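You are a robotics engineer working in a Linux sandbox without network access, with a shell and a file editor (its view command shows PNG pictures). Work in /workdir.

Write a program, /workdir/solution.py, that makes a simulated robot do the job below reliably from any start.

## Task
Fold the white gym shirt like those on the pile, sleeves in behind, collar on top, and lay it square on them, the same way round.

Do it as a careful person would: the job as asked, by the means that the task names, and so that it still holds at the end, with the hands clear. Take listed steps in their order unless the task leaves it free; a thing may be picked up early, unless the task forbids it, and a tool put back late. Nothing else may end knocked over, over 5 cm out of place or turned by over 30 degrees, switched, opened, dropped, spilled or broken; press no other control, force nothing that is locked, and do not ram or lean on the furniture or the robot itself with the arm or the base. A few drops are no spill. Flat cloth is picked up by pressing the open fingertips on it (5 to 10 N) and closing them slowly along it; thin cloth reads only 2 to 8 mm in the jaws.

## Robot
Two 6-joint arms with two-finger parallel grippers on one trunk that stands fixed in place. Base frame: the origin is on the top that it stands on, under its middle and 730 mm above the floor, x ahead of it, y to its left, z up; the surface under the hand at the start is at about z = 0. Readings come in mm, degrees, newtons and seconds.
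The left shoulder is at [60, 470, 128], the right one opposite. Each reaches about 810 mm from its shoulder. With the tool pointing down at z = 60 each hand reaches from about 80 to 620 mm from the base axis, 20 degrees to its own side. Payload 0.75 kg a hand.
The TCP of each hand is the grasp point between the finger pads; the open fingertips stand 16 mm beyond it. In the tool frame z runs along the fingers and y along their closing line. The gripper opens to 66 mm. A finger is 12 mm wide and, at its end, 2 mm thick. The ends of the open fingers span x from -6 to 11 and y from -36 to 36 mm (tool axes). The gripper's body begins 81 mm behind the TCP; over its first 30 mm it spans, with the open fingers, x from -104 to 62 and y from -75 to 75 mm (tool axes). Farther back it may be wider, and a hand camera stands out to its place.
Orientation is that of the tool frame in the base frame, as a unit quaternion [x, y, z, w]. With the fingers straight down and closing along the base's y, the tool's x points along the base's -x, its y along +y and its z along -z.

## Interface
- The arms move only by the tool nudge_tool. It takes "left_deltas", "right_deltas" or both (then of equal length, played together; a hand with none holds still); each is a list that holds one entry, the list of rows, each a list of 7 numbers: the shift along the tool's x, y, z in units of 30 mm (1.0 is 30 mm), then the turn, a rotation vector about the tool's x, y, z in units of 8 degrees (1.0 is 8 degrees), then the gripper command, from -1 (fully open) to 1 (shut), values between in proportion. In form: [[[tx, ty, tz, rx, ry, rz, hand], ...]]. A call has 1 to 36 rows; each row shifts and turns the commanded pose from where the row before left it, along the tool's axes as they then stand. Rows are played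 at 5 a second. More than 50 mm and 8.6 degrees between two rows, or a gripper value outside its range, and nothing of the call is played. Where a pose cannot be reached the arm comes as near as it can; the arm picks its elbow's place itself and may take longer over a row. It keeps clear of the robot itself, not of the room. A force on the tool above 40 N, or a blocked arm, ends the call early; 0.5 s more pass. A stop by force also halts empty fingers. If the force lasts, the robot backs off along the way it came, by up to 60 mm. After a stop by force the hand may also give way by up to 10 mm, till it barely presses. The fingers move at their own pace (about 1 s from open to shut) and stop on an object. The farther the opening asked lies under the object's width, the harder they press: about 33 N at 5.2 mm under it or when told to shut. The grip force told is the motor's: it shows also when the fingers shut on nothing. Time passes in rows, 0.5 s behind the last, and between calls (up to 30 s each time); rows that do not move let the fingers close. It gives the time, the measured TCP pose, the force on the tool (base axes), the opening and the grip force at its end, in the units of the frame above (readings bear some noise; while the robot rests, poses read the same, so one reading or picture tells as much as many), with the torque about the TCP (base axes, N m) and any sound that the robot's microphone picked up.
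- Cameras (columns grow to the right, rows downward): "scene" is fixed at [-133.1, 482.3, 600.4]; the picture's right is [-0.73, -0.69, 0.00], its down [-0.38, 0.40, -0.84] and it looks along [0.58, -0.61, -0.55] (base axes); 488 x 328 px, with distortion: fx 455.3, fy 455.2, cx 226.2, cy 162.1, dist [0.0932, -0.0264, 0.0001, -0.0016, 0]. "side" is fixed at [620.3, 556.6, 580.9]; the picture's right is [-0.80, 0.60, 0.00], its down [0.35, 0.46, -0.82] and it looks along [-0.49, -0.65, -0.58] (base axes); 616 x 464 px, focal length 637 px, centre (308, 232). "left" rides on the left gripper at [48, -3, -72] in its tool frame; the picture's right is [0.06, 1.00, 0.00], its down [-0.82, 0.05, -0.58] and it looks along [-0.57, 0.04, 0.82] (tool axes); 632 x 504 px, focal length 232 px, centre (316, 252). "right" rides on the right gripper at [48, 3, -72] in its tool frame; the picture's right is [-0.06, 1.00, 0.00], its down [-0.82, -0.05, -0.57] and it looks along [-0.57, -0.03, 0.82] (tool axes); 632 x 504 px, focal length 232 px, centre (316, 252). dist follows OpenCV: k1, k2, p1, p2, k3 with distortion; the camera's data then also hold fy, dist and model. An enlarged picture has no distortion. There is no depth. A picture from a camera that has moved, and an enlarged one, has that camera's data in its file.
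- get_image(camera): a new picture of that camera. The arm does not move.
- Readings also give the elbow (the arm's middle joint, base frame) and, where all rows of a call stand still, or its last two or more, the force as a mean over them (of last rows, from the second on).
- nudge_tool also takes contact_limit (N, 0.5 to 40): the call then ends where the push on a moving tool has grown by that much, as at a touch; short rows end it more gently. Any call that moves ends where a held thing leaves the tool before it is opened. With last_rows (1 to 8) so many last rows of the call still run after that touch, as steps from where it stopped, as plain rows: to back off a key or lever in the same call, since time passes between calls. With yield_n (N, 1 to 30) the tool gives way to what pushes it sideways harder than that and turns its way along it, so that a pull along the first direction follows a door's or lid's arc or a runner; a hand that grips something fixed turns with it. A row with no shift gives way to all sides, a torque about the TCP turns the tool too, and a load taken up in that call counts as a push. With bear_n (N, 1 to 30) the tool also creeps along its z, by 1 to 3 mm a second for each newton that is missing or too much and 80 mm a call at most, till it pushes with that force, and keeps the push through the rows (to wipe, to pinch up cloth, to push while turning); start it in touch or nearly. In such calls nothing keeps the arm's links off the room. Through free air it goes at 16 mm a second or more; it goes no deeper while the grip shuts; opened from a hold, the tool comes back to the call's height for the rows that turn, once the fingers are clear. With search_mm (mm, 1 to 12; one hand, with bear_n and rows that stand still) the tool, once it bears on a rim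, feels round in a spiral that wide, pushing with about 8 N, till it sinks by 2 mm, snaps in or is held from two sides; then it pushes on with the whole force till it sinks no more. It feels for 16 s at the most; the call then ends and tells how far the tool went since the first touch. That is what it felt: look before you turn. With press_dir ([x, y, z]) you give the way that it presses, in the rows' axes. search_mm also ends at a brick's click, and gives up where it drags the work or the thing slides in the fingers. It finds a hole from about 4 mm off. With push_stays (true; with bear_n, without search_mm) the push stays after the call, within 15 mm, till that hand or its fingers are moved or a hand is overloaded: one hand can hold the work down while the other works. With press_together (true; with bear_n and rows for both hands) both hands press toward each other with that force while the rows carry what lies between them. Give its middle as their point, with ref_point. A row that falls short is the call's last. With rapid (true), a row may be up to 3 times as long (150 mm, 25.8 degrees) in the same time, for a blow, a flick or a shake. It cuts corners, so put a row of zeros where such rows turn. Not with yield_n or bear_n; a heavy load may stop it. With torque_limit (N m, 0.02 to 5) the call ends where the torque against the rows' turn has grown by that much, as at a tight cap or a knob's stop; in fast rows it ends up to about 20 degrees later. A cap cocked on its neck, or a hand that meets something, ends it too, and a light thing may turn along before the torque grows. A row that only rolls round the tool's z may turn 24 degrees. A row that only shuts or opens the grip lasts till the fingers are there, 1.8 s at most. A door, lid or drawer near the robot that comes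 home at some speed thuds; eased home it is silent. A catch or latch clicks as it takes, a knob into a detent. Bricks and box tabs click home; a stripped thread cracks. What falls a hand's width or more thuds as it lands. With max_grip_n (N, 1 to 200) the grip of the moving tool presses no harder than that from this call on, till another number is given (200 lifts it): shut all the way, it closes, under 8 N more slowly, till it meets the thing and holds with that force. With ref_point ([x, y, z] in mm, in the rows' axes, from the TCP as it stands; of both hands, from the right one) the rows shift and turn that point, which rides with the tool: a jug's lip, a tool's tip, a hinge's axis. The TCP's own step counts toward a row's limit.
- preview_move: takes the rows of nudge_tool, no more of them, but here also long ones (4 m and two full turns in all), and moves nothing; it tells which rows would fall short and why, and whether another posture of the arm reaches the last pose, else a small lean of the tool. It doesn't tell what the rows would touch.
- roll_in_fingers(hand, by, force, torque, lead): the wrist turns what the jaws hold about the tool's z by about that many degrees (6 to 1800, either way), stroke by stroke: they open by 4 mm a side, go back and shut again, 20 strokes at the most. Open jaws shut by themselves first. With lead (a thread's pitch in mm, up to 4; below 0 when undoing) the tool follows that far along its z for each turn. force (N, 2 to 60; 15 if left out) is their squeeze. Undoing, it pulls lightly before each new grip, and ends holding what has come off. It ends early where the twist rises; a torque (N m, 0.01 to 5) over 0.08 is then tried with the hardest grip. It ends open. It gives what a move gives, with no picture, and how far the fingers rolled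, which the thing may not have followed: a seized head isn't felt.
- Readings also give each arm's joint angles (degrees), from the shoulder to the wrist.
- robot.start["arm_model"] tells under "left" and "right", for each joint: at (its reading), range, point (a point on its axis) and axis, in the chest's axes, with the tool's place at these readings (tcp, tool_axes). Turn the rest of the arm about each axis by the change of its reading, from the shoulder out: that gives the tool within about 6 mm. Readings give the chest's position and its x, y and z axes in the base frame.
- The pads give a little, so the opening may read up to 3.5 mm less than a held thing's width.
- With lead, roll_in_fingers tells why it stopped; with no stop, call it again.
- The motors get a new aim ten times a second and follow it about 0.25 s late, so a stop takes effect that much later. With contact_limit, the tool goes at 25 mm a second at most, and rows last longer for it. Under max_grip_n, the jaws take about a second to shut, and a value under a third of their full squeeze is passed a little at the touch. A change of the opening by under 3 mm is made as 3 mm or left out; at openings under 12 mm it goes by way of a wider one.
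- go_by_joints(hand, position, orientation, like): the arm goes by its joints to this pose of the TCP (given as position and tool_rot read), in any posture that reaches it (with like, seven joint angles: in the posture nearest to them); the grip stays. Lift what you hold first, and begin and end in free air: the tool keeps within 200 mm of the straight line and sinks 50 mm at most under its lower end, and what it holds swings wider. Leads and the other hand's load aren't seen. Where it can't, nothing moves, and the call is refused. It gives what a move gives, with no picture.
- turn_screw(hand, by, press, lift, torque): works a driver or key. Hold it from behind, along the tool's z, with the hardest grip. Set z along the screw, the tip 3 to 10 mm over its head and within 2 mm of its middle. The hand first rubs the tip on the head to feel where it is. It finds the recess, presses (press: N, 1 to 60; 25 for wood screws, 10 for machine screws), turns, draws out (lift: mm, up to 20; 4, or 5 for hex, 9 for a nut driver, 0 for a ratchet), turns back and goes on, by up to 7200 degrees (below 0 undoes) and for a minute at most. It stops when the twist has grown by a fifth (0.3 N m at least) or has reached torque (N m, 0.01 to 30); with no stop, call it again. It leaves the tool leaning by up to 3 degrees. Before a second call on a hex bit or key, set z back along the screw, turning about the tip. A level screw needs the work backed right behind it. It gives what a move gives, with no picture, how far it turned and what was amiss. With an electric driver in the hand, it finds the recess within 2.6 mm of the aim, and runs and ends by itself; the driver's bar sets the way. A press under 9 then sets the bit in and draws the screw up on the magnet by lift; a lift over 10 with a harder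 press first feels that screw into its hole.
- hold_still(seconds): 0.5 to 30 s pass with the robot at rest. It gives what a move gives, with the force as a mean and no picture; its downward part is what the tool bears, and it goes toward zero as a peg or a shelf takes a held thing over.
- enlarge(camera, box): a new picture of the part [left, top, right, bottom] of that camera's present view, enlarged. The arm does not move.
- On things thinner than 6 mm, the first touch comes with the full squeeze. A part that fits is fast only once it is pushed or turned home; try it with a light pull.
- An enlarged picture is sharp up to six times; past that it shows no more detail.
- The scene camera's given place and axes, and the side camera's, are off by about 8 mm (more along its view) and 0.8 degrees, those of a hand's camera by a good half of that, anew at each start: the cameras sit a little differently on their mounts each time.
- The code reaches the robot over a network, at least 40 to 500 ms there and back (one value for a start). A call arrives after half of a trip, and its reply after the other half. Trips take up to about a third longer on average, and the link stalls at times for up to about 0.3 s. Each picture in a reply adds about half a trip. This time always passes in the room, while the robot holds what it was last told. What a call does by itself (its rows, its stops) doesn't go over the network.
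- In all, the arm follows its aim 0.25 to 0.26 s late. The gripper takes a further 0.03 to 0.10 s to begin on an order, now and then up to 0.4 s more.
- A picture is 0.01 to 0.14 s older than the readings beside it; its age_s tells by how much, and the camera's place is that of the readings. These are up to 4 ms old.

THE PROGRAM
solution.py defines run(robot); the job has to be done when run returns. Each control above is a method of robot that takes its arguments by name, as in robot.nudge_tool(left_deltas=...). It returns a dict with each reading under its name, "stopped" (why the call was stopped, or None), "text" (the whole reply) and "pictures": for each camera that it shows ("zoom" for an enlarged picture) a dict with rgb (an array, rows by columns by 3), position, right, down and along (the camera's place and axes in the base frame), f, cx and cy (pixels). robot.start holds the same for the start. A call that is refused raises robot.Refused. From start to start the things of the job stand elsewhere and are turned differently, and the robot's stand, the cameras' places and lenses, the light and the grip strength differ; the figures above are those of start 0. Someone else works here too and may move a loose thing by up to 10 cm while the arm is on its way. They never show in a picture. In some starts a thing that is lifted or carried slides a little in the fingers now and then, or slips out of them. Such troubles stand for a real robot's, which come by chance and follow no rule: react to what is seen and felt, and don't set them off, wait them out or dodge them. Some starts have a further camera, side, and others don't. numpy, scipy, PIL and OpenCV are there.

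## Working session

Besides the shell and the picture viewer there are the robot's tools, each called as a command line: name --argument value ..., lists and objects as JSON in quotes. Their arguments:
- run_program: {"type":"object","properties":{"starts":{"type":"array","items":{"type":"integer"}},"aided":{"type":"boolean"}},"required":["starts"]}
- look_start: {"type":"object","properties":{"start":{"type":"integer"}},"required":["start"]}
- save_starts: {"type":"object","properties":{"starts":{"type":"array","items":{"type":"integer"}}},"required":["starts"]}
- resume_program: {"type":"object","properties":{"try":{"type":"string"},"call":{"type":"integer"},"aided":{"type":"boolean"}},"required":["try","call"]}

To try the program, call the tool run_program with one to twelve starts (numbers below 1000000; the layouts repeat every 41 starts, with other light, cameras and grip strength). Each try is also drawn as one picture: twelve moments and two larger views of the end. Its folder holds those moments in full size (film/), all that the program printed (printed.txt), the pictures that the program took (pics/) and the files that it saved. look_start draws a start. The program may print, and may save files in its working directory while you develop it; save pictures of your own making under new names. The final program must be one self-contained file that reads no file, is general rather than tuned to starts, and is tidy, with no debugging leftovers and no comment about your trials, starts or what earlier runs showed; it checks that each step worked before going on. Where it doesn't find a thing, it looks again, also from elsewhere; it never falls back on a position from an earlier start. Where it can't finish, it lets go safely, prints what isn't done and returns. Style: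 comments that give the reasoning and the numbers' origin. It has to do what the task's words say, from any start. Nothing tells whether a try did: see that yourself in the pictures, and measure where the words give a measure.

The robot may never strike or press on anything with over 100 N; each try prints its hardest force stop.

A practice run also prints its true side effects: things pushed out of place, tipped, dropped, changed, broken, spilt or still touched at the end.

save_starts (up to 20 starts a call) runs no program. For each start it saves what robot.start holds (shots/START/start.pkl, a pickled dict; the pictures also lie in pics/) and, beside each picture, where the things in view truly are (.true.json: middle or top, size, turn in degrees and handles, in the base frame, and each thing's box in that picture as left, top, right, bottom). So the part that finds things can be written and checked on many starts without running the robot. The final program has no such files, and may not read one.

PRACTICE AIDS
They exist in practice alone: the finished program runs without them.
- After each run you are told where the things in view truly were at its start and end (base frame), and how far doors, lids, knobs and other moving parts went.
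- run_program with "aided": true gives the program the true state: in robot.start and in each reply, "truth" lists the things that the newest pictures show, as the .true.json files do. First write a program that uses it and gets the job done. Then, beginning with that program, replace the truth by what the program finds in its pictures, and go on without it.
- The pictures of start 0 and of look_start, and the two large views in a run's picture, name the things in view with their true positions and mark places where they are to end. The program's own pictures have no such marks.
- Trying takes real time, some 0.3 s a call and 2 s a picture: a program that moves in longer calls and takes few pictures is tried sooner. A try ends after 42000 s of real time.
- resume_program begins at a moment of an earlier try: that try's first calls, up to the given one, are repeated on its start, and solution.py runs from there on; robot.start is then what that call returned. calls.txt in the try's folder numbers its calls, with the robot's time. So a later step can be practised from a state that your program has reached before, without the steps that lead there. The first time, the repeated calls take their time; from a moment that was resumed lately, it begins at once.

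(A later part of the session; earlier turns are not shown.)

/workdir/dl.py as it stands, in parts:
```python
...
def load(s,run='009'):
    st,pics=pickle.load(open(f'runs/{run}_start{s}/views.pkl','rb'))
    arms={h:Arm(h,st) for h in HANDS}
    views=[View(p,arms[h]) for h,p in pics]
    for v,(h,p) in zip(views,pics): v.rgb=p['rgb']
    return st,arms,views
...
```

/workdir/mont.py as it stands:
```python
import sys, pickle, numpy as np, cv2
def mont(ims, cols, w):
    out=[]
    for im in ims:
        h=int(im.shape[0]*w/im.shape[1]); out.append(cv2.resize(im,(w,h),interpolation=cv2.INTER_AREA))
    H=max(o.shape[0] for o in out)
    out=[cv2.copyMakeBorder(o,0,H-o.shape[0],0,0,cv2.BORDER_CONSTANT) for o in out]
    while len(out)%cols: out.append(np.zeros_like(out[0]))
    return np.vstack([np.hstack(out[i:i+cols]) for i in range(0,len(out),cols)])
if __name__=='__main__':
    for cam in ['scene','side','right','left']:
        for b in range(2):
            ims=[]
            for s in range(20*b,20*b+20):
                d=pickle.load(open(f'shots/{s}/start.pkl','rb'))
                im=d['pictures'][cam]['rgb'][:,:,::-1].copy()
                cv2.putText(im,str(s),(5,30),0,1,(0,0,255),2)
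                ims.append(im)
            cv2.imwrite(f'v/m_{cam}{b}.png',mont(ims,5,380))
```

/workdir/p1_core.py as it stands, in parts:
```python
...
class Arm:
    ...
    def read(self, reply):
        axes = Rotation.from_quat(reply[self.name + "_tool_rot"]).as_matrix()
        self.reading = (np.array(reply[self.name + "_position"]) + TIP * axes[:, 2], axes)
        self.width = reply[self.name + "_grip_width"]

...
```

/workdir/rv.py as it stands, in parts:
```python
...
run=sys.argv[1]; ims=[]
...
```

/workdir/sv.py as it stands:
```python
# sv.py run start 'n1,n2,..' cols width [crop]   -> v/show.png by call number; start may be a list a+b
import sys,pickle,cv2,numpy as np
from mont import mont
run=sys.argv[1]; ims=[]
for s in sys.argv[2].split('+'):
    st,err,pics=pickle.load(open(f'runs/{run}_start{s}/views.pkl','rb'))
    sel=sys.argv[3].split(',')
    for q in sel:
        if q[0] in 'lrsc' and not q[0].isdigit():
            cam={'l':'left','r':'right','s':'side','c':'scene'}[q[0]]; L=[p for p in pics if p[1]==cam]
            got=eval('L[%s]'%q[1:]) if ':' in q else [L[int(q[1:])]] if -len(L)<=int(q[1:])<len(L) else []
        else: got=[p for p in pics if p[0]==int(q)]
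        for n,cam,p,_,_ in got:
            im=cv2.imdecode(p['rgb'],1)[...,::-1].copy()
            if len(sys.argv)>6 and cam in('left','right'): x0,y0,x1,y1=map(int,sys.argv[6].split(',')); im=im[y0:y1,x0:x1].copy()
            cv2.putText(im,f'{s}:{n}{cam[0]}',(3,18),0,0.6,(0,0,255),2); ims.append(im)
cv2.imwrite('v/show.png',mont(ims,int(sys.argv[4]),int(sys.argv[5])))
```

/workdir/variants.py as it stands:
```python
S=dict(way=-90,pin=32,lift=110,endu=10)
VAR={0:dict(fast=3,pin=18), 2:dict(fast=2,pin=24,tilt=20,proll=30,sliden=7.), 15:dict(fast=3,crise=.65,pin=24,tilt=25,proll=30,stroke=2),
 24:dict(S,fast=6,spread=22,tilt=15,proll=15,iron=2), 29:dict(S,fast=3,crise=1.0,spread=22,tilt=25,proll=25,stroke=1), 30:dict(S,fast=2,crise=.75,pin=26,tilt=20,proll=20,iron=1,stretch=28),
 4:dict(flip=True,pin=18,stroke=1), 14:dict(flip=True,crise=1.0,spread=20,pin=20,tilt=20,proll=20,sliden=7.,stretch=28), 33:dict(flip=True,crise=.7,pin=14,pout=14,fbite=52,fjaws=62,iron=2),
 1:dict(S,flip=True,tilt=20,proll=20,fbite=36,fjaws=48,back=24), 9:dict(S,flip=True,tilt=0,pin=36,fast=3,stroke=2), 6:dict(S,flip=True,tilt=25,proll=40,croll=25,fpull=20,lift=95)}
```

View /workdir/v/show.png

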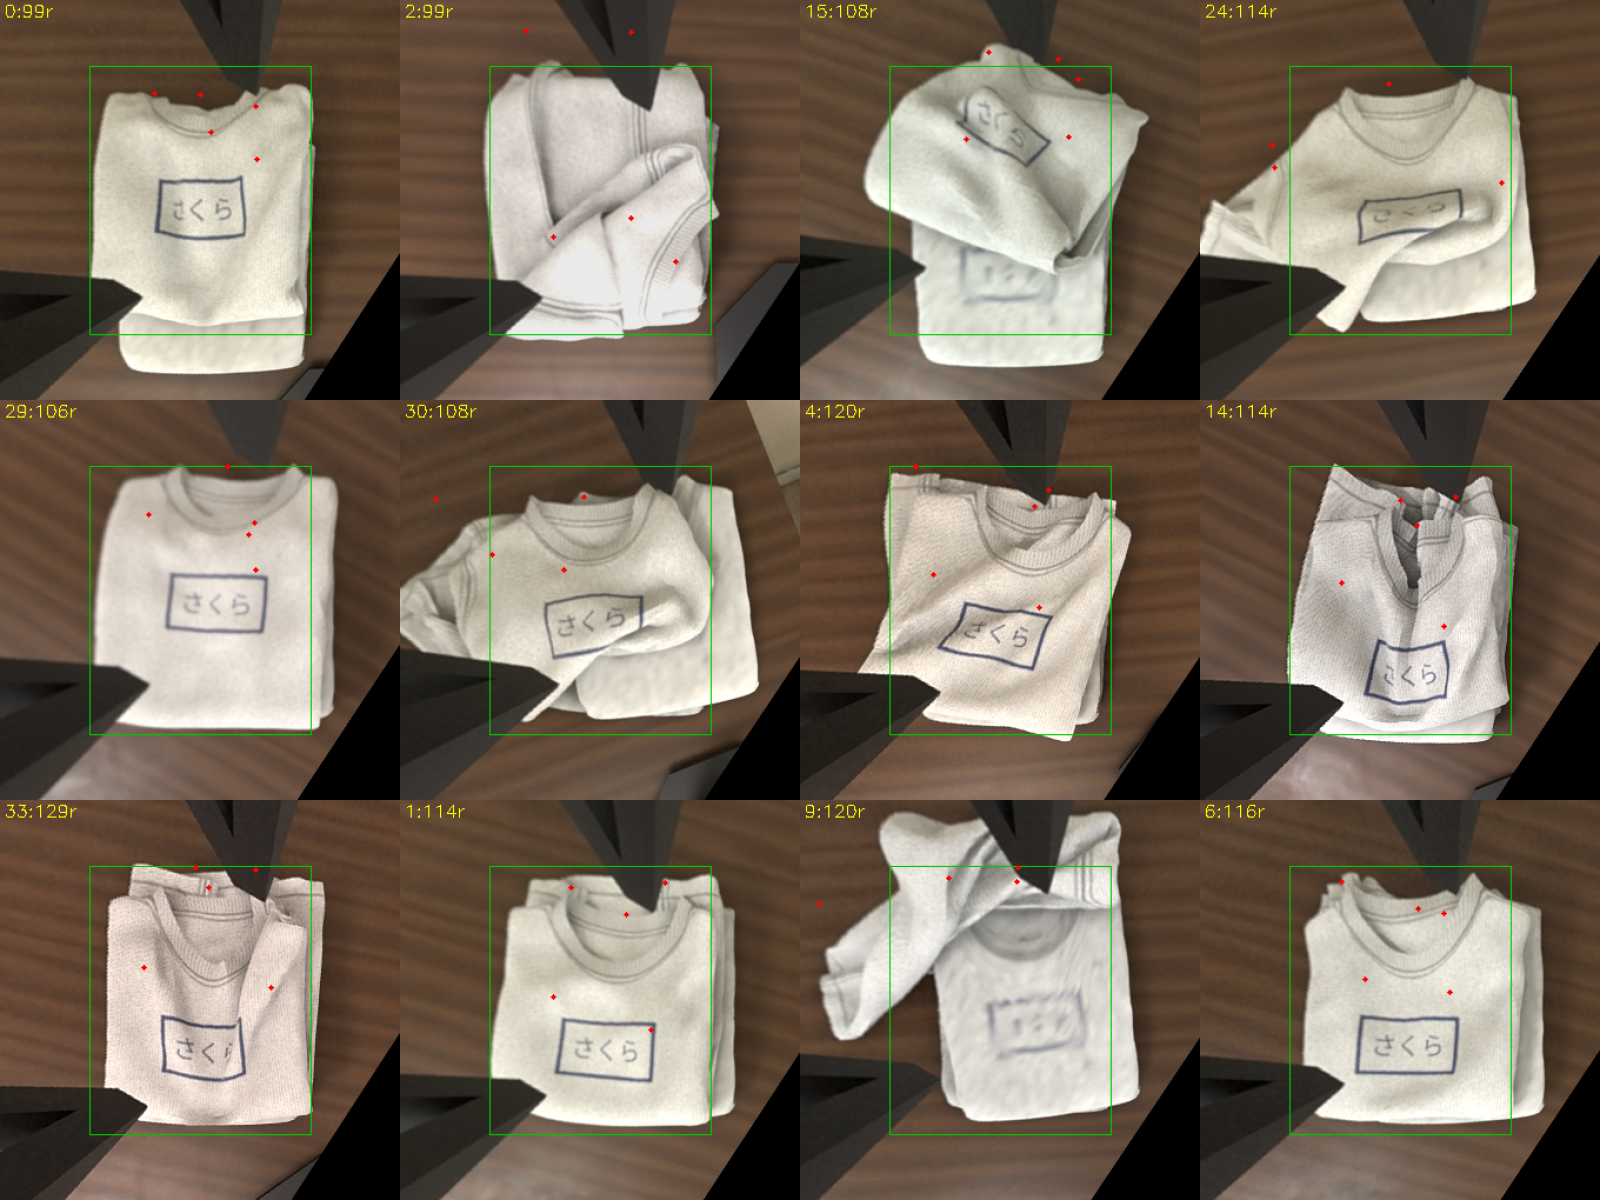

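```bash
cd /workdir && python3 - <<'E'
import subprocess,cv2,numpy as np
from mont import mont
sel={0:82,2:82,15:82,24:73,29:82,30:73,4:97,14:97,33:88,1:97,9:97,6:97}
ims=[]
for s,n in sel.items():
    subprocess.run(f"python3 rv.py 014 {s} {n}@22 1 400",shell=True); ims.append(cv2.imread('v/show.png')[...,::-1].copy())
im=np.vstack([np.hstack(ims[k:k+4]) for k in (0,4,8)])
cv2.imwrite('v/show.png',im[...,::-1])
E
```

```text
(no output)
```

View /workdir/v/show.png

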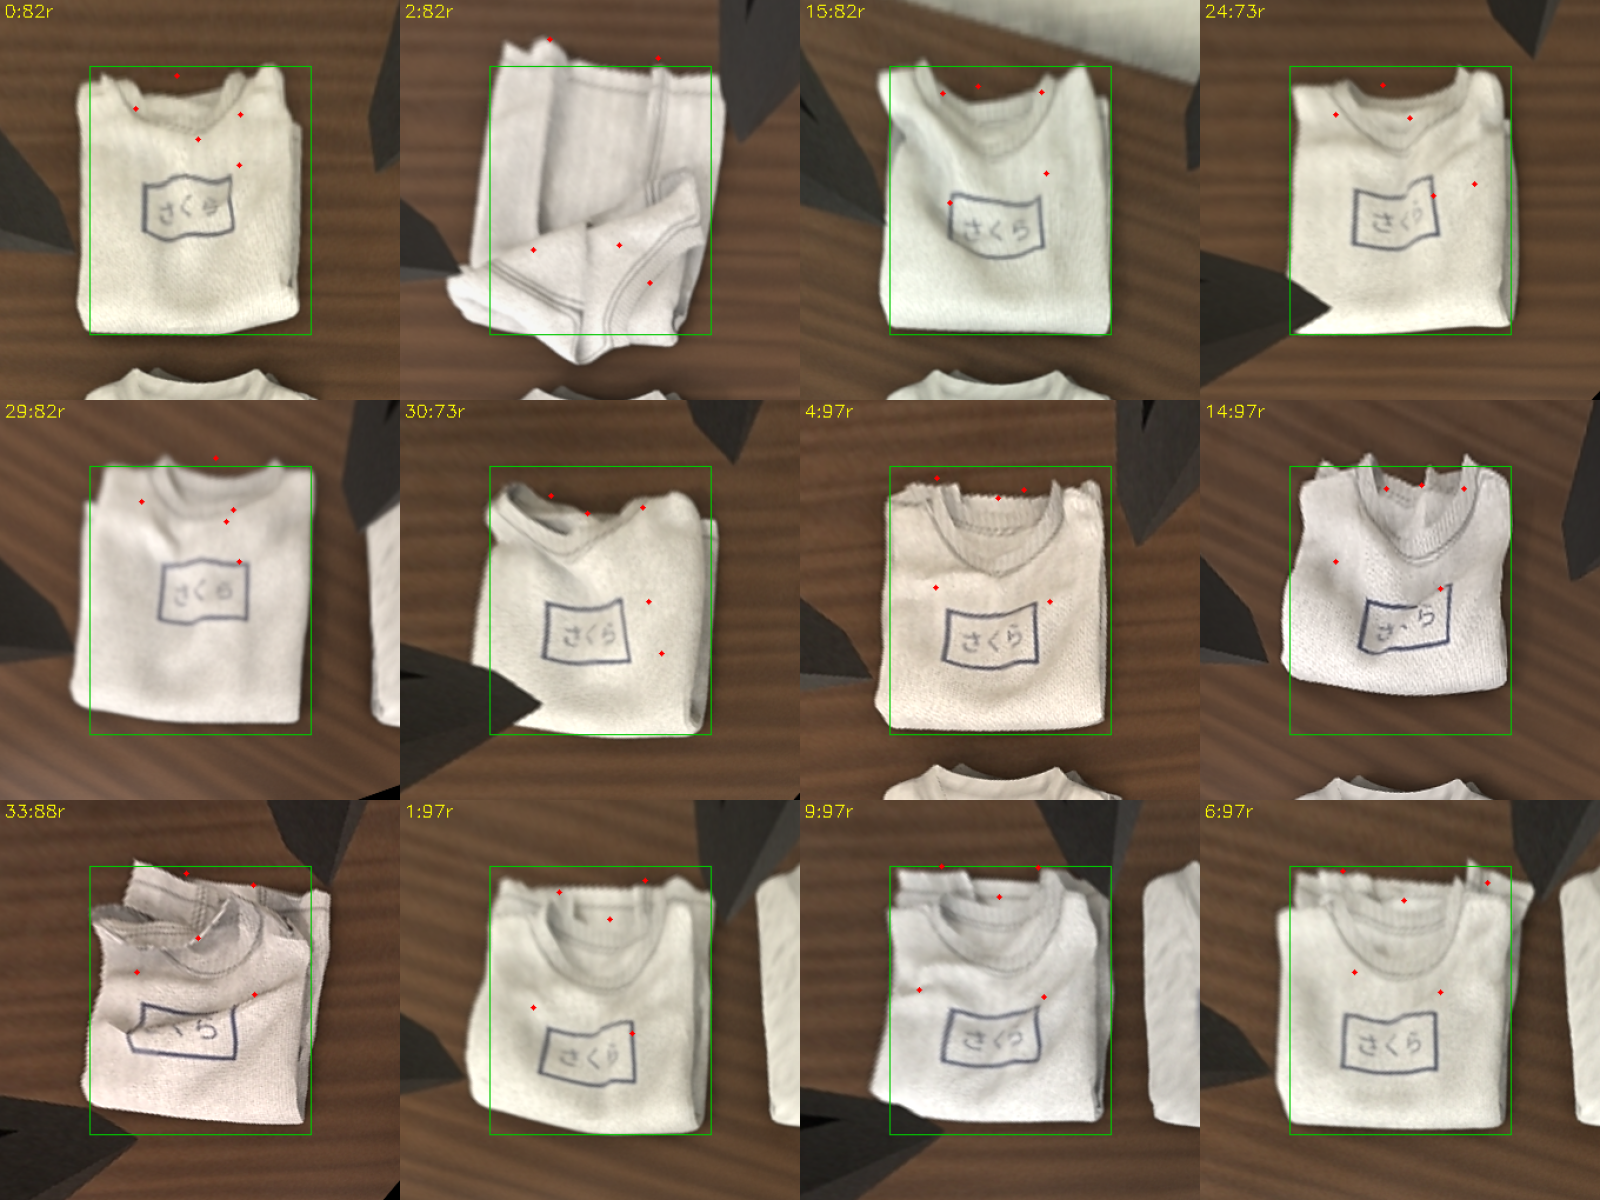

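```bash
cd /workdir && python3 - <<'E'
import pickle,cv2,numpy as np
from mont import mont
ims=[]
for s in (29,1,6,24,30,9):
    st,err,pics=pickle.load(open(f'runs/014_start{s}/views.pkl','rb'))
    # pictures after the last pinch
    log=open(f'runs/014_start{s}/log.txt').read()
    tail=log[log.rfind('PINCH'):]
    import re
    ns=[int(x) for x in re.findall(r'#(\d+) pic',tail)][:7]
    row=[]
    for n in ns:
        p=[q for q in pics if q[0]==n][0]
        im=cv2.imdecode(p[2]['rgb'],1)[...,::-1].copy()
        if p[1]=='scene': im=im[20:260,140:460]
        elif p[1]=='left': im=im[40:280,156:476]
        else: im=im[60:420,76:556]
        im=cv2.resize(im,(320,240)); cv2.putText(im,f'{s}:{n}{p[1][0]}',(3,18),0,0.6,(255,0,0),2); row.append(im)
    ims.append(np.hstack([row[k] for k in (0,1,2,3,5)]))
cv2.imwrite('v/show.png',np.vstack(ims)[...,::-1])
E
```

```text
(no output)
```

View /workdir/v/show.png

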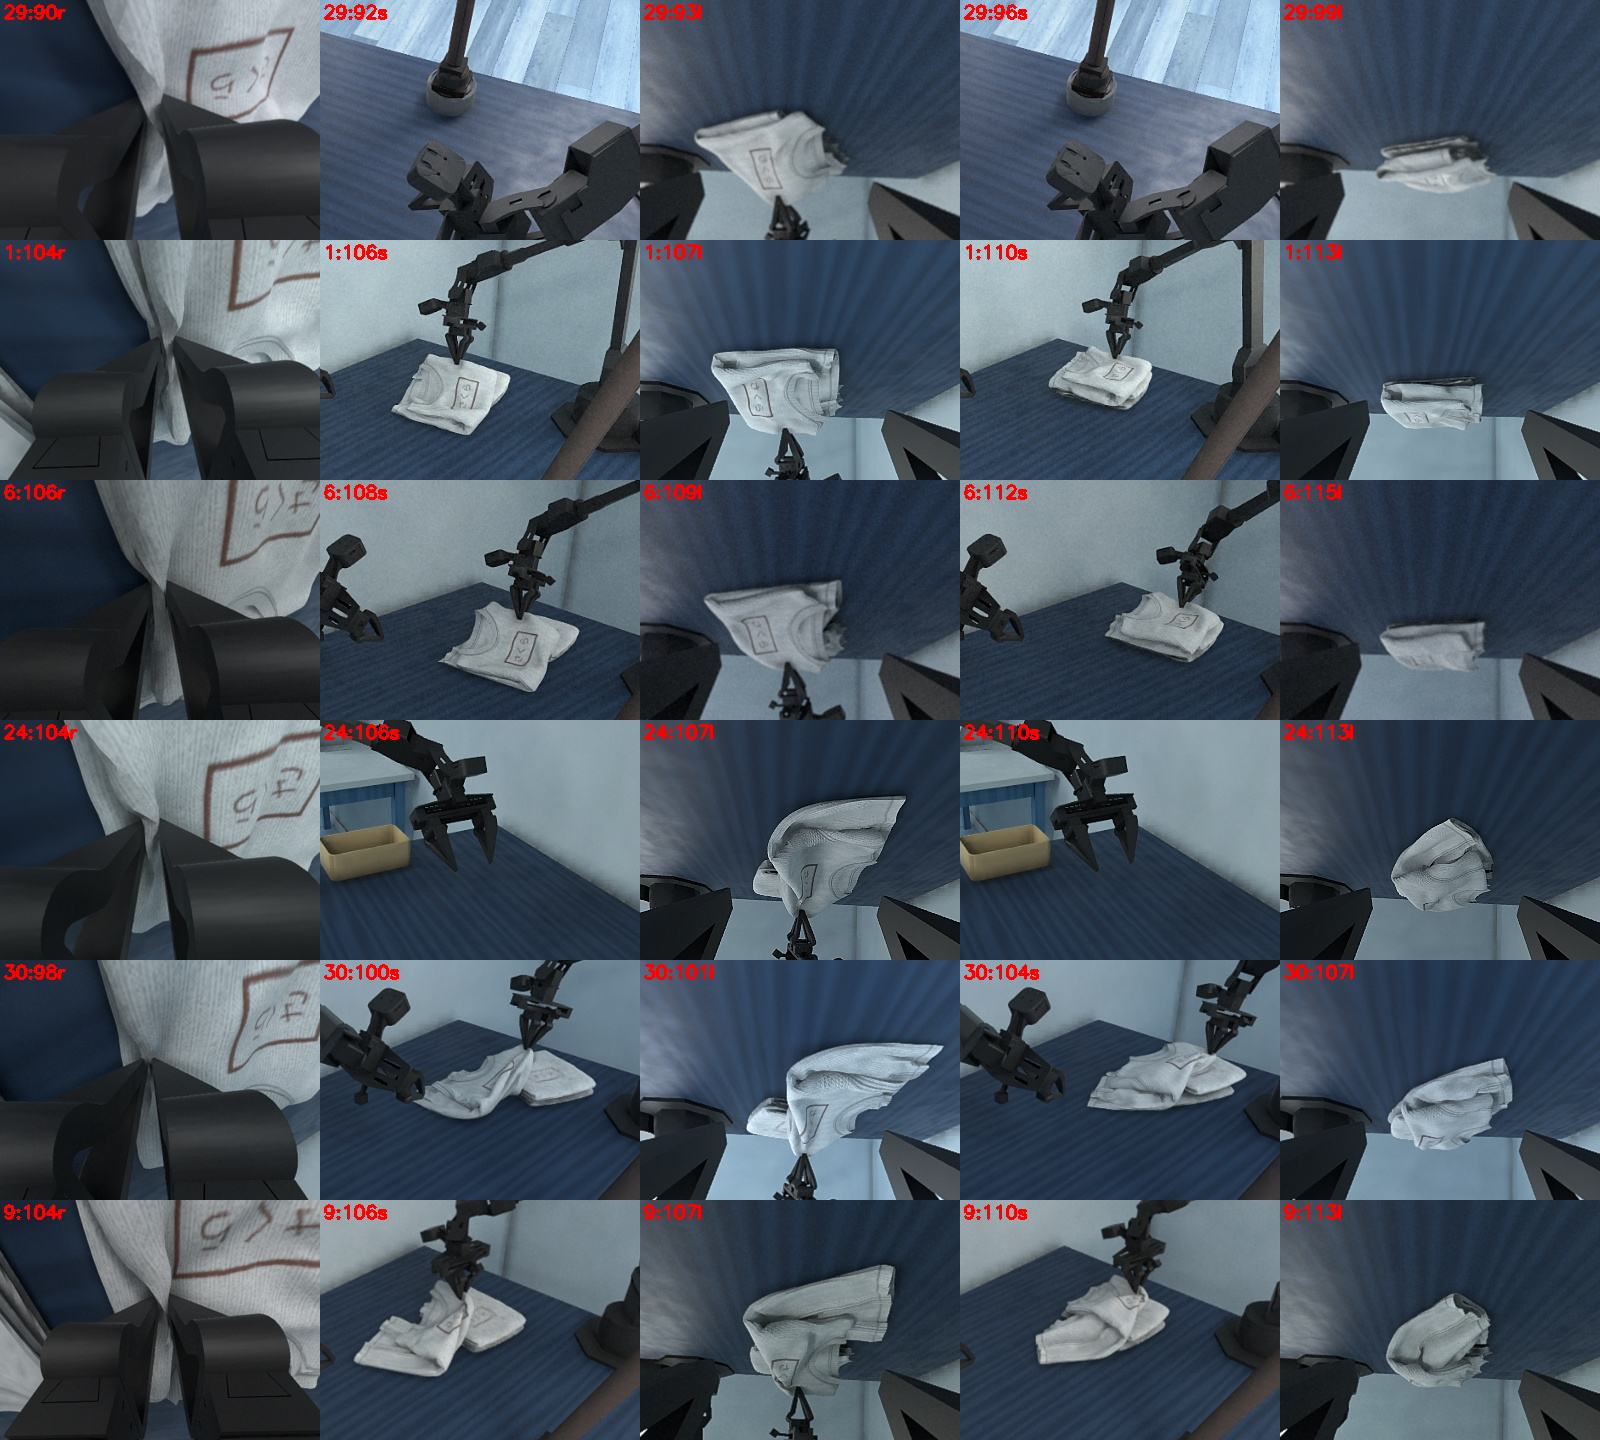

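```bash
cd /workdir && for s in 29 1 6 24 30 9; do echo "== $s"; python3 - <<E
log=open('runs/014_start$s/log.txt').read()
i=log.rfind('PINCH'); a=log.rfind('hover',0,i)
L=log[a:].split('\n')
print('\n'.join(l[:150] for l in L if l.strip().startswith(('r tip','hover','PINCH')))[:1100])
E
done; cat runs/014_start29/printed.txt | tail -20; cat build.py
```

```text
== 29
hover right [ 0.3 -0.9] 0.85
      r tip [ 342.  -267.    19.6] err [ 0.5 -1.   1.3] rot [-0.  -0.1 -0.5] F [0.9 0.5 4.9] w 43.6
      r tip [ 342.  -264.7   15.4] err [ 0.1  2.2 -4.2] rot [ 0.1 -0.2 -0.2] F [ 1.5 -0.6  7.7] w 43.6
      r tip [ 340.9 -262.5   12. ] err [-1.1  2.2 -3.4] rot [ 0.1 -0.   0.3] F [1.7 0.2 7.3] w 43.6
      r tip [ 335.2 -245.2    3.9] err [ 1.8 -1.2  1.2] rot [ 0.4  0.1 -0. ] F [ 2.8 -3.  11.9] w 5.6
PINCH 0 44 {'right': 5.6}
      r tip [ 370.1 -350.6  103.5] err [-7.4  2.6 -6.6] rot [-0.4  1.1 -0. ] F [-6.   0.1 -1.6] w 5.6
      r tip [ 432.  -456.8   61.3] err [0.7 2.8 0.1] rot [ 0.1 -0.  -0.2] F [-6.9  2.  -1.5] w 5.6
      r tip [ 439.2 -476.7   60.2] err [-0.2 -1.3  0.2] rot [ 0.  -0.1 -0.1] F [-7.6  2.8 -1.1] w 5.6
      r tip [ 401.  -457.2  224.2] err [ 5.2 -1.3 -5.8] rot [-0.3  1.1 -0.2] F [6.2 0.2 3.6] w 66.0
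      r tip [ 358.5 -416.3  106. ] err [-0.5 -0.1  1. ] rot [-0.2  0.   0.1] F [5.6 0.6 0.8] w 50.0
      r tip [ 475.5 -442.1   95.9] err [-4.3  2.6 -9.2] rot [0.  0.8 0.5] F [-1.1  0.7 -3.4] w 50.0
      r tip [ 400.4 -457.4  238.2] er
== 1
hover right [ 0.7 -0.2] 0.86
      r tip [ 368.3 -267.4   16.8] err [ 0.6 -0.1 -0.2] rot [-0.3 -0.  -0.6] F [0.7 0.2 2.9] w 43.9
      r tip [ 368.1 -262.5    9.4] err [-0.2  5.  -7.4] rot [ 0.3 -0.3 -0.1] F [-0.3  0.7  6.5] w 43.6
      r tip [ 365.5 -245.     4.2] err [ 0.9 -2.7  2.3] rot [ 0.6 -0.1 -0.3] F [-2.6 -5.7 11.7] w 7.5
PINCH 0 44 {'right': 7.5}
      r tip [ 389.3 -352.1   96.9] err [ -2.4   4.5 -12.9] rot [-1.   2.3  0.2] F [-1.   0.6 -3.1] w 6.3
      r tip [ 421.7 -467.9   68.6] err [1.2 1.1 7.3] rot [ 0.5 -1.2  0.1] F [-5.8  1.7 -0.6] w 6.3
      r tip [ 424.3 -486.2   60.9] err [-0.5 -0.5  0.9] rot [ 0.2 -0.  -0.1] F [-5.   1.6 -1. ] w 6.3
      r tip [ 391.8 -462.   220.7] err [ 4.8 -2.5 -9.1] rot [ 0.1  1.3 -0.3] F [ 2.8 -0.2 -0.5] w 66.0
== 6
hover right [-1.8 -1.4] 0.85
      r tip [ 369.4 -264.2   22.5] err [1.3 1.  4.1] rot [ 0.7 -0.3 -0.4] F [-0.8  1.   9.9] w 42.9
      r tip [ 369.1 -263.4   18.4] err [-0.3  0.8 -4. ] rot [-0.2 -0.  -0. ] F [0.6 0.8 6.5] w 43.3
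      r tip [ 369.1 -262.1   15. ] err [-0.1  1.3 -3.4] rot [-0.   0.  -0.1] F [ 0.3 -0.1  8.4] w 43.3
      r tip [ 369.2 -261.4   13.6] err [ 0.1  0.8 -1.4] rot [ 0.  -0.1  0.1] F [0.  0.5 7.9] w 43.3
      r tip [ 365.5 -244.9    5.6] err [-0.5 -3.   1.3] rot [ 0.1 -0.  -0.5] F [-2.2 -4.8 12.3] w 7.4
PINCH 0 44 {'right': 7.4}
      r tip [ 382.8 -352.3   81.5] err [ -5.5   3.3 -13.1] rot [-0.3  2.5  0.6] F [-1.8 -0.6 -3.4] w 6.2
      r tip [ 416.1 -470.    69.3] err [0.9 1.2 7.9] rot [-0.2 -1.  -0.1] F [-6.3  2.4 -0.2] w 6.2
      r tip [ 420.5 -488.3   60.7] err [1.1 0.5 0.7] rot [ 0.4 -0.4 -0.1] F [-5.6  2.7 -1.1] w 6.2
      r tip [ 387.6 -461.   222.7] err [ 6.  -2.3 -7.1] rot [ 0.   1.5 -0.4] F [ 5.5 -1.   3. ] w 65.5
== 24
hover right [-6.6  1.3] 0.85
      r tip [ 468.5 -168.2   20.1] err [7.9 0.5 4.3] rot [ 0.5 -0.8 -0.3] F [2.5 1.2 2.1] w 43.8
      r tip [ 468.8 -164.4    4.3] err [  0.3   3.9 -15.9] rot [-0.1  0.2 -0.2] F [ 0.4 -1.   3.5] w 43.8
      r tip [ 475.3 -143.4    4.1] err [2.5 0.1 5.6] rot [ 1.  -0.7 -0.7] F [-6.7 -6.7  8.9] w 6.3
PINCH 0 44 {'right': 6.3}
      r tip [ 439.5 -261.5   90.4] err [ -0.6   5.1 -19.8] rot [-1.4  2.4  0.7] F [ 7.2  3.3 -0.4] w 5.4
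      r tip [ 417.2 -376.6   63.6] err [1.8 0.6 2.5] rot [ 0.8 -0.3 -0.1] F [ 6.6  1.6 -1.5] w 5.4
      r tip [ 411.4 -394.7   61. ] err [-0.2 -0.6  1. ] rot [ 0.4 -0.1 -0.1] F [ 5.8  1.4 -1.2] w 5.4
      r tip [ 384.4 -355.3  231.1] err [-5.5 -2.   1.1] rot [-0.3 -0.1 -0.5] F [-3.9 -1.3 -4.6] w 66.0
== 30
hover right [ 0.9 -1.5] 0.85
      r tip [ 395.4 -316.4   17.8] err [ 3.1 -0.2  1.9] rot [ 0.4 -0.3 -0.7] F [0.2 1.3 9.4] w 37.4
      r tip [ 395.8 -315.3   13.7] err [ 0.4  1.1 -4.1] rot [-0.  -0.1 -0. ] F [1.6 0.5 6.6] w 37.7
      r tip [ 396.  -314.7   10.6] err [ 0.1  0.6 -3.1] rot [-0.1  0.2  0.1] F [ 0.1 -0.7  7.1] w 37.7
      r tip [ 400.4 -300.6    6.9] err [-2.2 -2.5  2.9] rot [-0.1 -0.  -0.5] F [-4.8 -1.5  7.6] w 3.3
PINCH 0 38 {'right': 3.3}
      r tip [ 357.4 -398.2  101.9] err [ 0.9  2.3 -8.1] rot [-0.3  1.6  0.4] F [ 5.2  1.2 -0.4] w 3.0
      r tip [ 316.8 -507.3   62. ] err [ 1.9 -0.   0.9] rot [ 0.4 -0.5  0. ] F [4.2 0.1 0.6] w 3.3
      r tip [ 307.9 -523.8   61.5] err [-0.6 -0.1  1.5] rot [ 0.4 -0.4  0.2] F [2.8 0.7 0.3] w 3.3
      r tip [ 292.4 -479.7  220.8] err [-1.4 -0.7 -9.1] rot [ 0.1  1.4 -0.9] F [ 1.4 -0.3 -3.8] w 65.9
== 9
hover right [-1.7  2.3] 0.90
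      r tip [ 392.5 -148.6   26.6] err [4.2 3.6 4.6] rot [ 0.6 -0.5 -0.7] F [0.3 1.2 2.6] w 48.0
      r tip [ 392.9 -147.8   11.1] err [  0.4   0.8 -15.4] rot [-0.  0.  0.] F [ 1.3 -0.1  3. ] w 48.0
      r tip [ 395.4 -127.1    7. ] err [-1.  -3.  -4.2] rot [-0.  -0.1 -0.1] F [-4.6 -7.1  8. ] w 4.4
PINCH 0 48 {'right': 4.4}
      r tip [ 373.1 -247.8   94.3] err [ -0.9   4.  -15.7] rot [-1.1  1.5  0.3] F [ 6.   4.  -0.2] w 4.4
      r tip [ 363.6 -359.7   62.1] err [0.3 1.8 0.9] rot [ 1.   0.1 -0.2] F [5.6 3.  0.3] w 4.4
      r tip [ 361.5 -378.1   59.7] err [-0.3  0.1 -0.3] rot [ 0.2 -0.1 -0. ] F [5.2 3.9 0.2] w 4.4
      r tip [ 332.8 -345.9  225.7] err [-2.1 -2.  -4.3] rot [-0.5  0.  -0.5] F [ 0.3  0.5 -3.5] w 66.0
      r tip [ 284.7 -319.4  111.6] err [ 2.7 -0.6  6.6] rot [-0.  -0.4  0.9] F [4.8 2.5 0.5] w 50.0
      r tip [ 452.5 -271.2   97. ] err [-4.9  0.1 -8. ] rot [-0.3  0.6 -0.1] F [-2.5 -1.3 -3. ] w 50.0
      r tip [ 339.8 -341.4  233.5] err [4.9 2.5 3.5] rot [ 0.6 -0.9 -0.2] F [4.4 3.  2.6] w 66.0
{'way': -90, 'pin': 32, 'lift': 110, 'endu': 10, 'fast': 3, 'crise': 1.0, 'spread': 22, 'tilt': 25, 'proll': 25, 'stroke': 1}
# usage: build.py  -> solution.py = parts + dev + variants from variants.py
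import pickle
ns={}; exec(open('variants.py').read(),ns)
keys={}
for s,v in ns['VAR'].items():
    d=pickle.load(open(f'shots/{s}/start.pkl','rb')); keys[(d['left_position'][0],d['right_position'][1])]=v
src=''.join(open(f).read() for f in ('p1_core.py','p2_vision.py','p3_plan.py','p4_job.py','dev.py'))
src+=f'''
VAR={keys!r}
_run2=run
def run(robot):
    P.update({ns.get('ALL',{})!r}); P.update(VAR.get((robot.start['left_position'][0],robot.start['right_position'][1]),{{}})); print(VAR.get((robot.start['left_position'][0],robot.start['right_position'][1])))
    _run2(robot)
'''
open('solution.py','w').write(src); print(list(ns['VAR']))
```

```bash
cd /workdir && python3 - <<'E'
import cv2,numpy as np
ims=[]
for s in (29,1,6,0):
    im=cv2.imread(f'runs/014_start{s}/film.png'); print(im.shape); h=im.shape[0]
    ims.append(im[int(h*0.58):])
im=np.vstack(ims); im=cv2.resize(im,None,fx=1400/im.shape[1],fy=1400/im.shape[1],interpolation=cv2.INTER_AREA); print(im.shape)
cv2.imwrite('v/show.png',im)
E
```

```text
(1000, 1280, 3)
(1000, 1280, 3)
(1000, 1280, 3)
(1000, 1280, 3)
(1838, 1400, 3)
```

View /workdir/v/show.png

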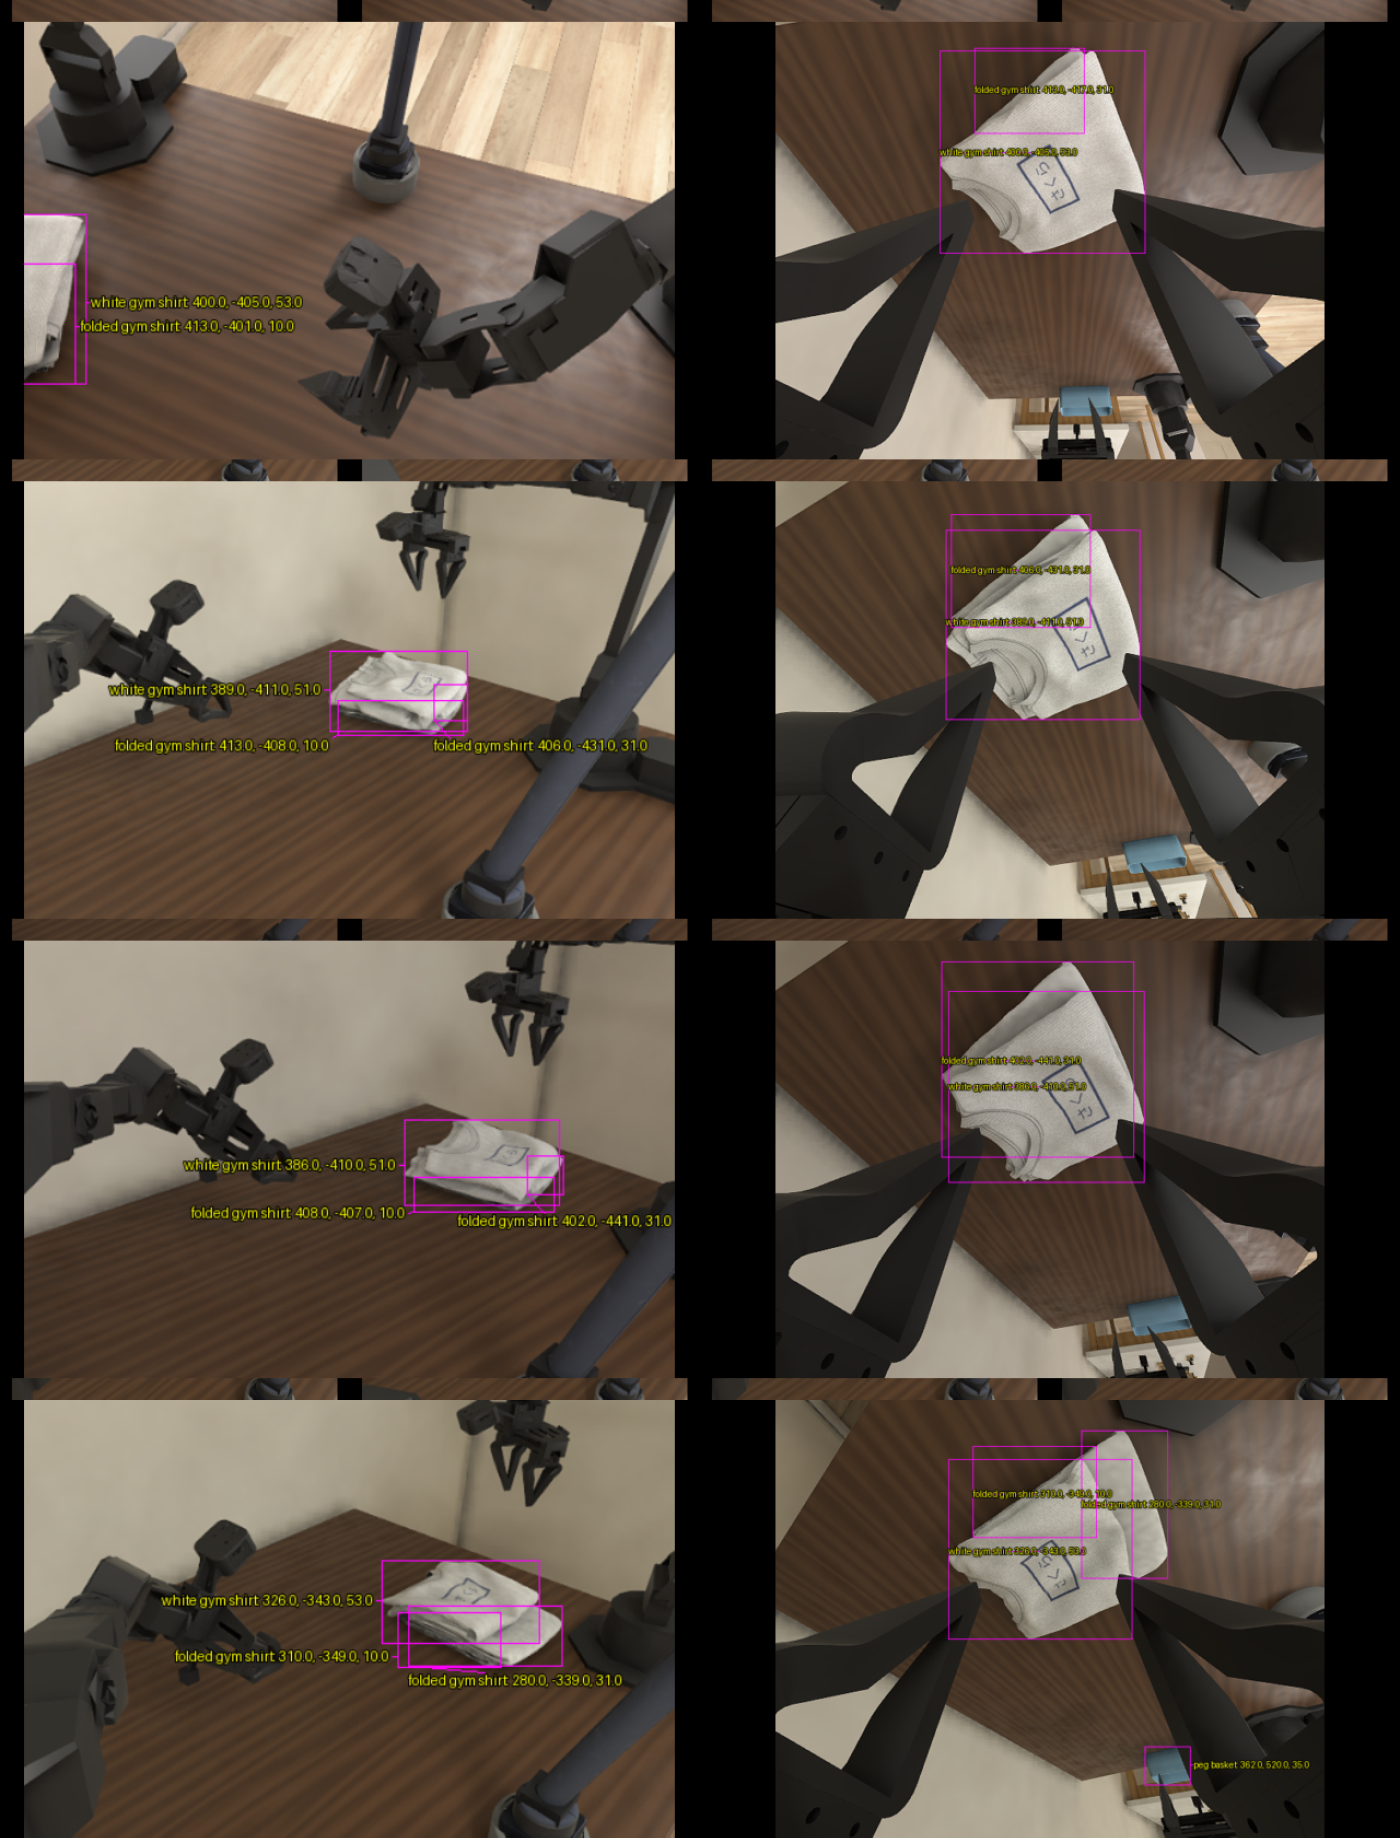

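```bash
cd /workdir && sed -n 66,95p runs/014_start29/calls.txt | cut -c1-140; cat mock.py; python3 - <<'E'
import json,glob,numpy as np
for s in range(41):
    f=glob.glob(f'shots/{s}/**/*.true.json',recursive=True)
    if not f: print(s,'none'); continue
    seen={}
    for g in f:
        d=json.load(open(g))
        for t in (d if isinstance(d,list) else d.get('things',d)):
            if isinstance(t,dict) and 'folded' in t.get('name',''): 
                k=t.get('middle') or t.get('top'); seen[round(k[2])]=(k,t.get('turn'))
    print(s,seen.get(max(seen)) if seen else None,end=' | ')
E
```

```text
66 106.3 s nudge_tool
67 108.9 s nudge_tool
68 109.0 s get_image
69 109.5 s get_image
70 110.7 s nudge_tool
71 114.2 s nudge_tool
72 114.5 s get_image
73 114.9 s get_image
74 115.3 s get_image
75 115.6 s get_image
76 117.8 s nudge_tool
77 120.2 s nudge_tool
78 121.5 s nudge_tool
79 123.2 s nudge_tool
80 126.8 s nudge_tool
81 129.4 s nudge_tool
82 129.6 s get_image
83 131.9 s nudge_tool
84 132.2 s get_image
85 133.7 s nudge_tool
86 135.5 s nudge_tool
87 137.2 s nudge_tool
88 137.4 s get_image
89 139.5 s nudge_tool
90 139.7 s get_image
91 142.2 s nudge_tool
92 142.3 s get_image
93 142.7 s get_image
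94 145.1 s nudge_tool
95 146.2 s nudge_tool
# kinematic dry run of the job on surveyed layouts
import sys,pickle,time,io,contextlib
exec(''.join(open(f).read() for f in ('p1_core.py','p2_vision.py','p3_plan.py','p4_job.py')))
np.set_printoptions(precision=0,suppress=True,linewidth=200)
SV=pickle.load(open('v/survey.pkl','rb'))
import glob,json
for n in range(40):
    if n in SV: continue
    th={}
    for f in glob.glob(f'shots/{n}/pics/*.true.json'):
        for t in json.load(open(f))['things']: th[(t['name'],tuple(t['centre']))]=t
    t=[t for t in th.values() if 'neck' in t][0]; oc=np.array(t['own_corners'])[:,:2]; o=(oc[0]+oc[1])/2
    p=max((t for t in th.values() if t['name'].startswith('folded')),key=lambda t:t['centre'][2]); bk=[t for t in th.values() if 'basket' in t['name']][0]['centre']
    top=plan_mask(np.array([(-60,-560),(735,-560),(735,660),(-60,660.)])); fx=np.where(top,0,600.)
    fx[plan_mask(np.array([(-100,-55),(100,-55),(100,55),(-100,55.)])+bk[:2])]=80; fx[np.linalg.norm(PLAN_POINTS,axis=2)<55]=600
    for y in (470,-470): fx[np.linalg.norm(PLAN_POINTS-(60,y),axis=2)<110]=80
    SV[n]=(np.r_[o,bearing((oc[2]+oc[3])/2-o)],T_SHIRT,np.r_[p['centre'][:2],p['yaw']+90],np.array([221,180.]),fx,top,None)
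class Bot:
    def __init__(s,st):
        s.start=dict(st); s.p={h:(np.array(st[h+'_position'],float),Rotation.from_quat(st[h+'_tool_rot']).as_matrix()) for h in HANDS}; s.t=0; s.arms={h:Arm(h,st) for h in HANDS}; s.job=None
    def nudge_tool(s,**kw):
        rows={h:kw[h+'_deltas'][0] for h in HANDS if h+'_deltas' in kw}; n=len(next(iter(rows.values()))); assert n<=36 and all(len(r)==n for r in rows.values())
        sl={h:99 for h in HANDS}; gap=999; hg=999; head=999; post=999
        for k in range(n):
            for h,r in rows.items():
                r=np.array(r[k]); assert np.linalg.norm(r[:3])*30<=50*(1+2*('rapid' in kw)) and np.linalg.norm(r[3:6])*8<=8.6*(1+2*('rapid' in kw)),(h,k,r)
                p,R=s.p[h]; s.p[h]=(p+R@r[:3]*30,R@cv2.Rodrigues(np.radians(r[3:6]*8))[0])
            T={h:(s.p[h][0]+16*s.p[h][1][:,2],s.p[h][1]) for h in HANDS}
            for h in rows:
                sl[h]=min(sl[h],s.arms[h].slack(*T[h]))
                if hasattr(s.job,'table'): head=min(head,s.job.table.headroom(*T[h]))
                post=min(post,np.linalg.norm(s.arms[h].spine(T[h])[:,:2],axis=1).min())
            gap=min(gap,np.linalg.norm(s.arms['left'].spine(T['left'])[:,None]-s.arms['right'].spine(T['right']),axis=2).min()); hg=min(hg,hand_gap(T['left'],T['right']))
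        s.t+=n*.2+.8
        bad=min(sl.values())<0 or gap<170 or hg<0 or head<10 or post<110
        if bad or V: print('   %s call rows %d slack %.0f %.0f gap %.0f handgap %.0f head %.0f post %.0f t=%.0f'%('!!' if bad else '  ',n,sl['left'],sl['right'],gap,hg,head,post,s.t))
        if 'bear_n' in kw:
            for h in rows: p,R=s.p[h]; s.p[h]=(p+R[:,2]*(p[2]+16*R[2,2]-2)/-R[2,2],R)
        o={'stopped':None,'text':''}
        for h in HANDS: o.update({h+'_position':s.p[h][0],h+'_tool_rot':Rotation.from_matrix(s.p[h][1]).as_quat(),h+'_grip_width':3.})
        return o
def survey(self):
    for stop in SURVEY: self.rig.travel({h: (np.array(tip, float), tool(yaw, lean), OPEN) for h, (tip, yaw, lean) in stop.items()})
    self.pose,self.half,self.pile,self.size,fixed,top,_=SV[s]
    self.table=Table.__new__(Table); self.table.fixed=fixed; self.table.top=top; self.table.set_pile(place(self.pile, pile_outline(self.half, *self.size)))
Job.survey=survey; Job.snap=lambda self,h:[]; Job.measure=lambda *a:True; Job.dev=lambda *a:None; Job.offset=lambda *a:np.zeros(2)
_pp=plan_path
def plan_path(table,polygon,a,b):
    p=_pp(table,polygon,a,b); print('   room',np.array([table.room(place(q,along_outline(polygon,10))).min() for q in p])[::2]); return p
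V=len(sys.argv)>2 and sys.argv[2]=='v'
ns={}; exec(open('variants.py').read(),ns); P0=dict(P)
for s in (map(int,sys.argv[1].split(',')) if len(sys.argv)>1 else range(40)):
    P.update(P0); P.update(ns.get('ALL',{})); P.update(ns['VAR'].get(s,{})); print('==',s); b=Bot(pickle.load(open(f'shots/{s}/start.pkl','rb'))); t=time.process_time(); run(b); print('cpu %.1f sim %.0f'%(time.process_time()-t,b.t))Traceback (most recent call last):
  File "<stdin>", line 10, in <module>
TypeError: 'NoneType' object is not subscriptable
```

```bash
cd /workdir && python3 - <<'E'
import json,glob,numpy as np
out=[]
for n in range(40):
    th={}
    for f in glob.glob(f'shots/{n}/pics/*.true.json'):
        for t in json.load(open(f))['things']: th[(t['name'],tuple(t['centre']))]=t
    p=max((t for t in th.values() if t['name'].startswith('folded')),key=lambda t:t['centre'][2])
    out.append((int(p['centre'][0]),int(p['centre'][1]),int((p['yaw']+90+180)%360-180),n))
print(sorted(out))
print(p); print([t for t in th.values() if 'neck' in t][0])
E
grep -n "#75\|#73\|#76" runs/014_start29/log.txt | cut -c1-200; grep survey runs/014_start29/log.txt
```

```text
[(139, -260, -8, 17), (168, -194, -30, 32), (178, -245, -4, 11), (191, -239, -8, 37), (210, -239, 28, 36), (211, -263, -14, 19), (211, -249, 13, 28), (211, -167, 22, 34), (218, -269, -2, 2), (238, -241, -19, 10), (246, -242, 23, 14), (259, -235, 8, 12), (274, -377, 11, 20), (275, -315, 17, 8), (276, -285, -8, 4), (279, -260, 13, 16), (287, -295, -5, 38), (288, -297, 9, 33), (291, -322, -25, 7), (295, -388, -8, 13), (298, -245, -10, 21), (310, -362, 2, 22), (315, -386, 10, 27), (321, -415, -18, 25), (321, -321, -2, 39), (322, -308, -28, 23), (324, -340, -3, 0), (328, -445, -8, 3), (331, -371, -6, 5), (331, -289, 16, 15), (337, -442,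 -22, 30), (363, -354, 4, 18), (370, -293, -6, 9), (386, -349, 7, 35), (395, -409, 14, 6), (396, -267, -18, 31), (398, -356, -9, 26), (399, -407, 15, 1), (401, -396, 28, 29), (435, -301, -12, 24)]
{'name': 'folded gym shirt', 'centre': [321.0, -321.0, 31.0], 'size': [189.0, 229.0, 21.0], 'yaw': -92.0, 'tilt': 0, 'foot_top_z': [21.0, 42.0]}
{'name': 'white gym shirt', 'centre': [401.0, 69.0, 2.0], 'corners': [[503.0, 327.0, 3.0], [161.0, 224.0, 2.0], [178.0, -109.0, 2.0], [529.0, -177.0, 3.0]], 'top_z': 8.0, 'own_corners': [[178.0, -109.0, 2.0], [161.0, 224.0, 2.0], [503.0, 327.0, 3.0], [529.0, -177.0, 3.0]], 'lies_open': 1.0, 'neck': [604.0, 80.0, 2.0], 'box': [0, 0, 384, 293]}
169:  #73 pic right [[554, 25, 9], [548, -52, 16], [536, -47, 9], [503, -57, 24]] [592.0, -37.0, 2.0] 38.0
172:  #75 pic side
174:  #76 nudge_tool rows=7 {} t=117.8 (+3.6) wall=3087
survey [109.1 114.7  -7.8] [ 399.1 -395.9   26.8] [221.6 185.6] far 800.0
```

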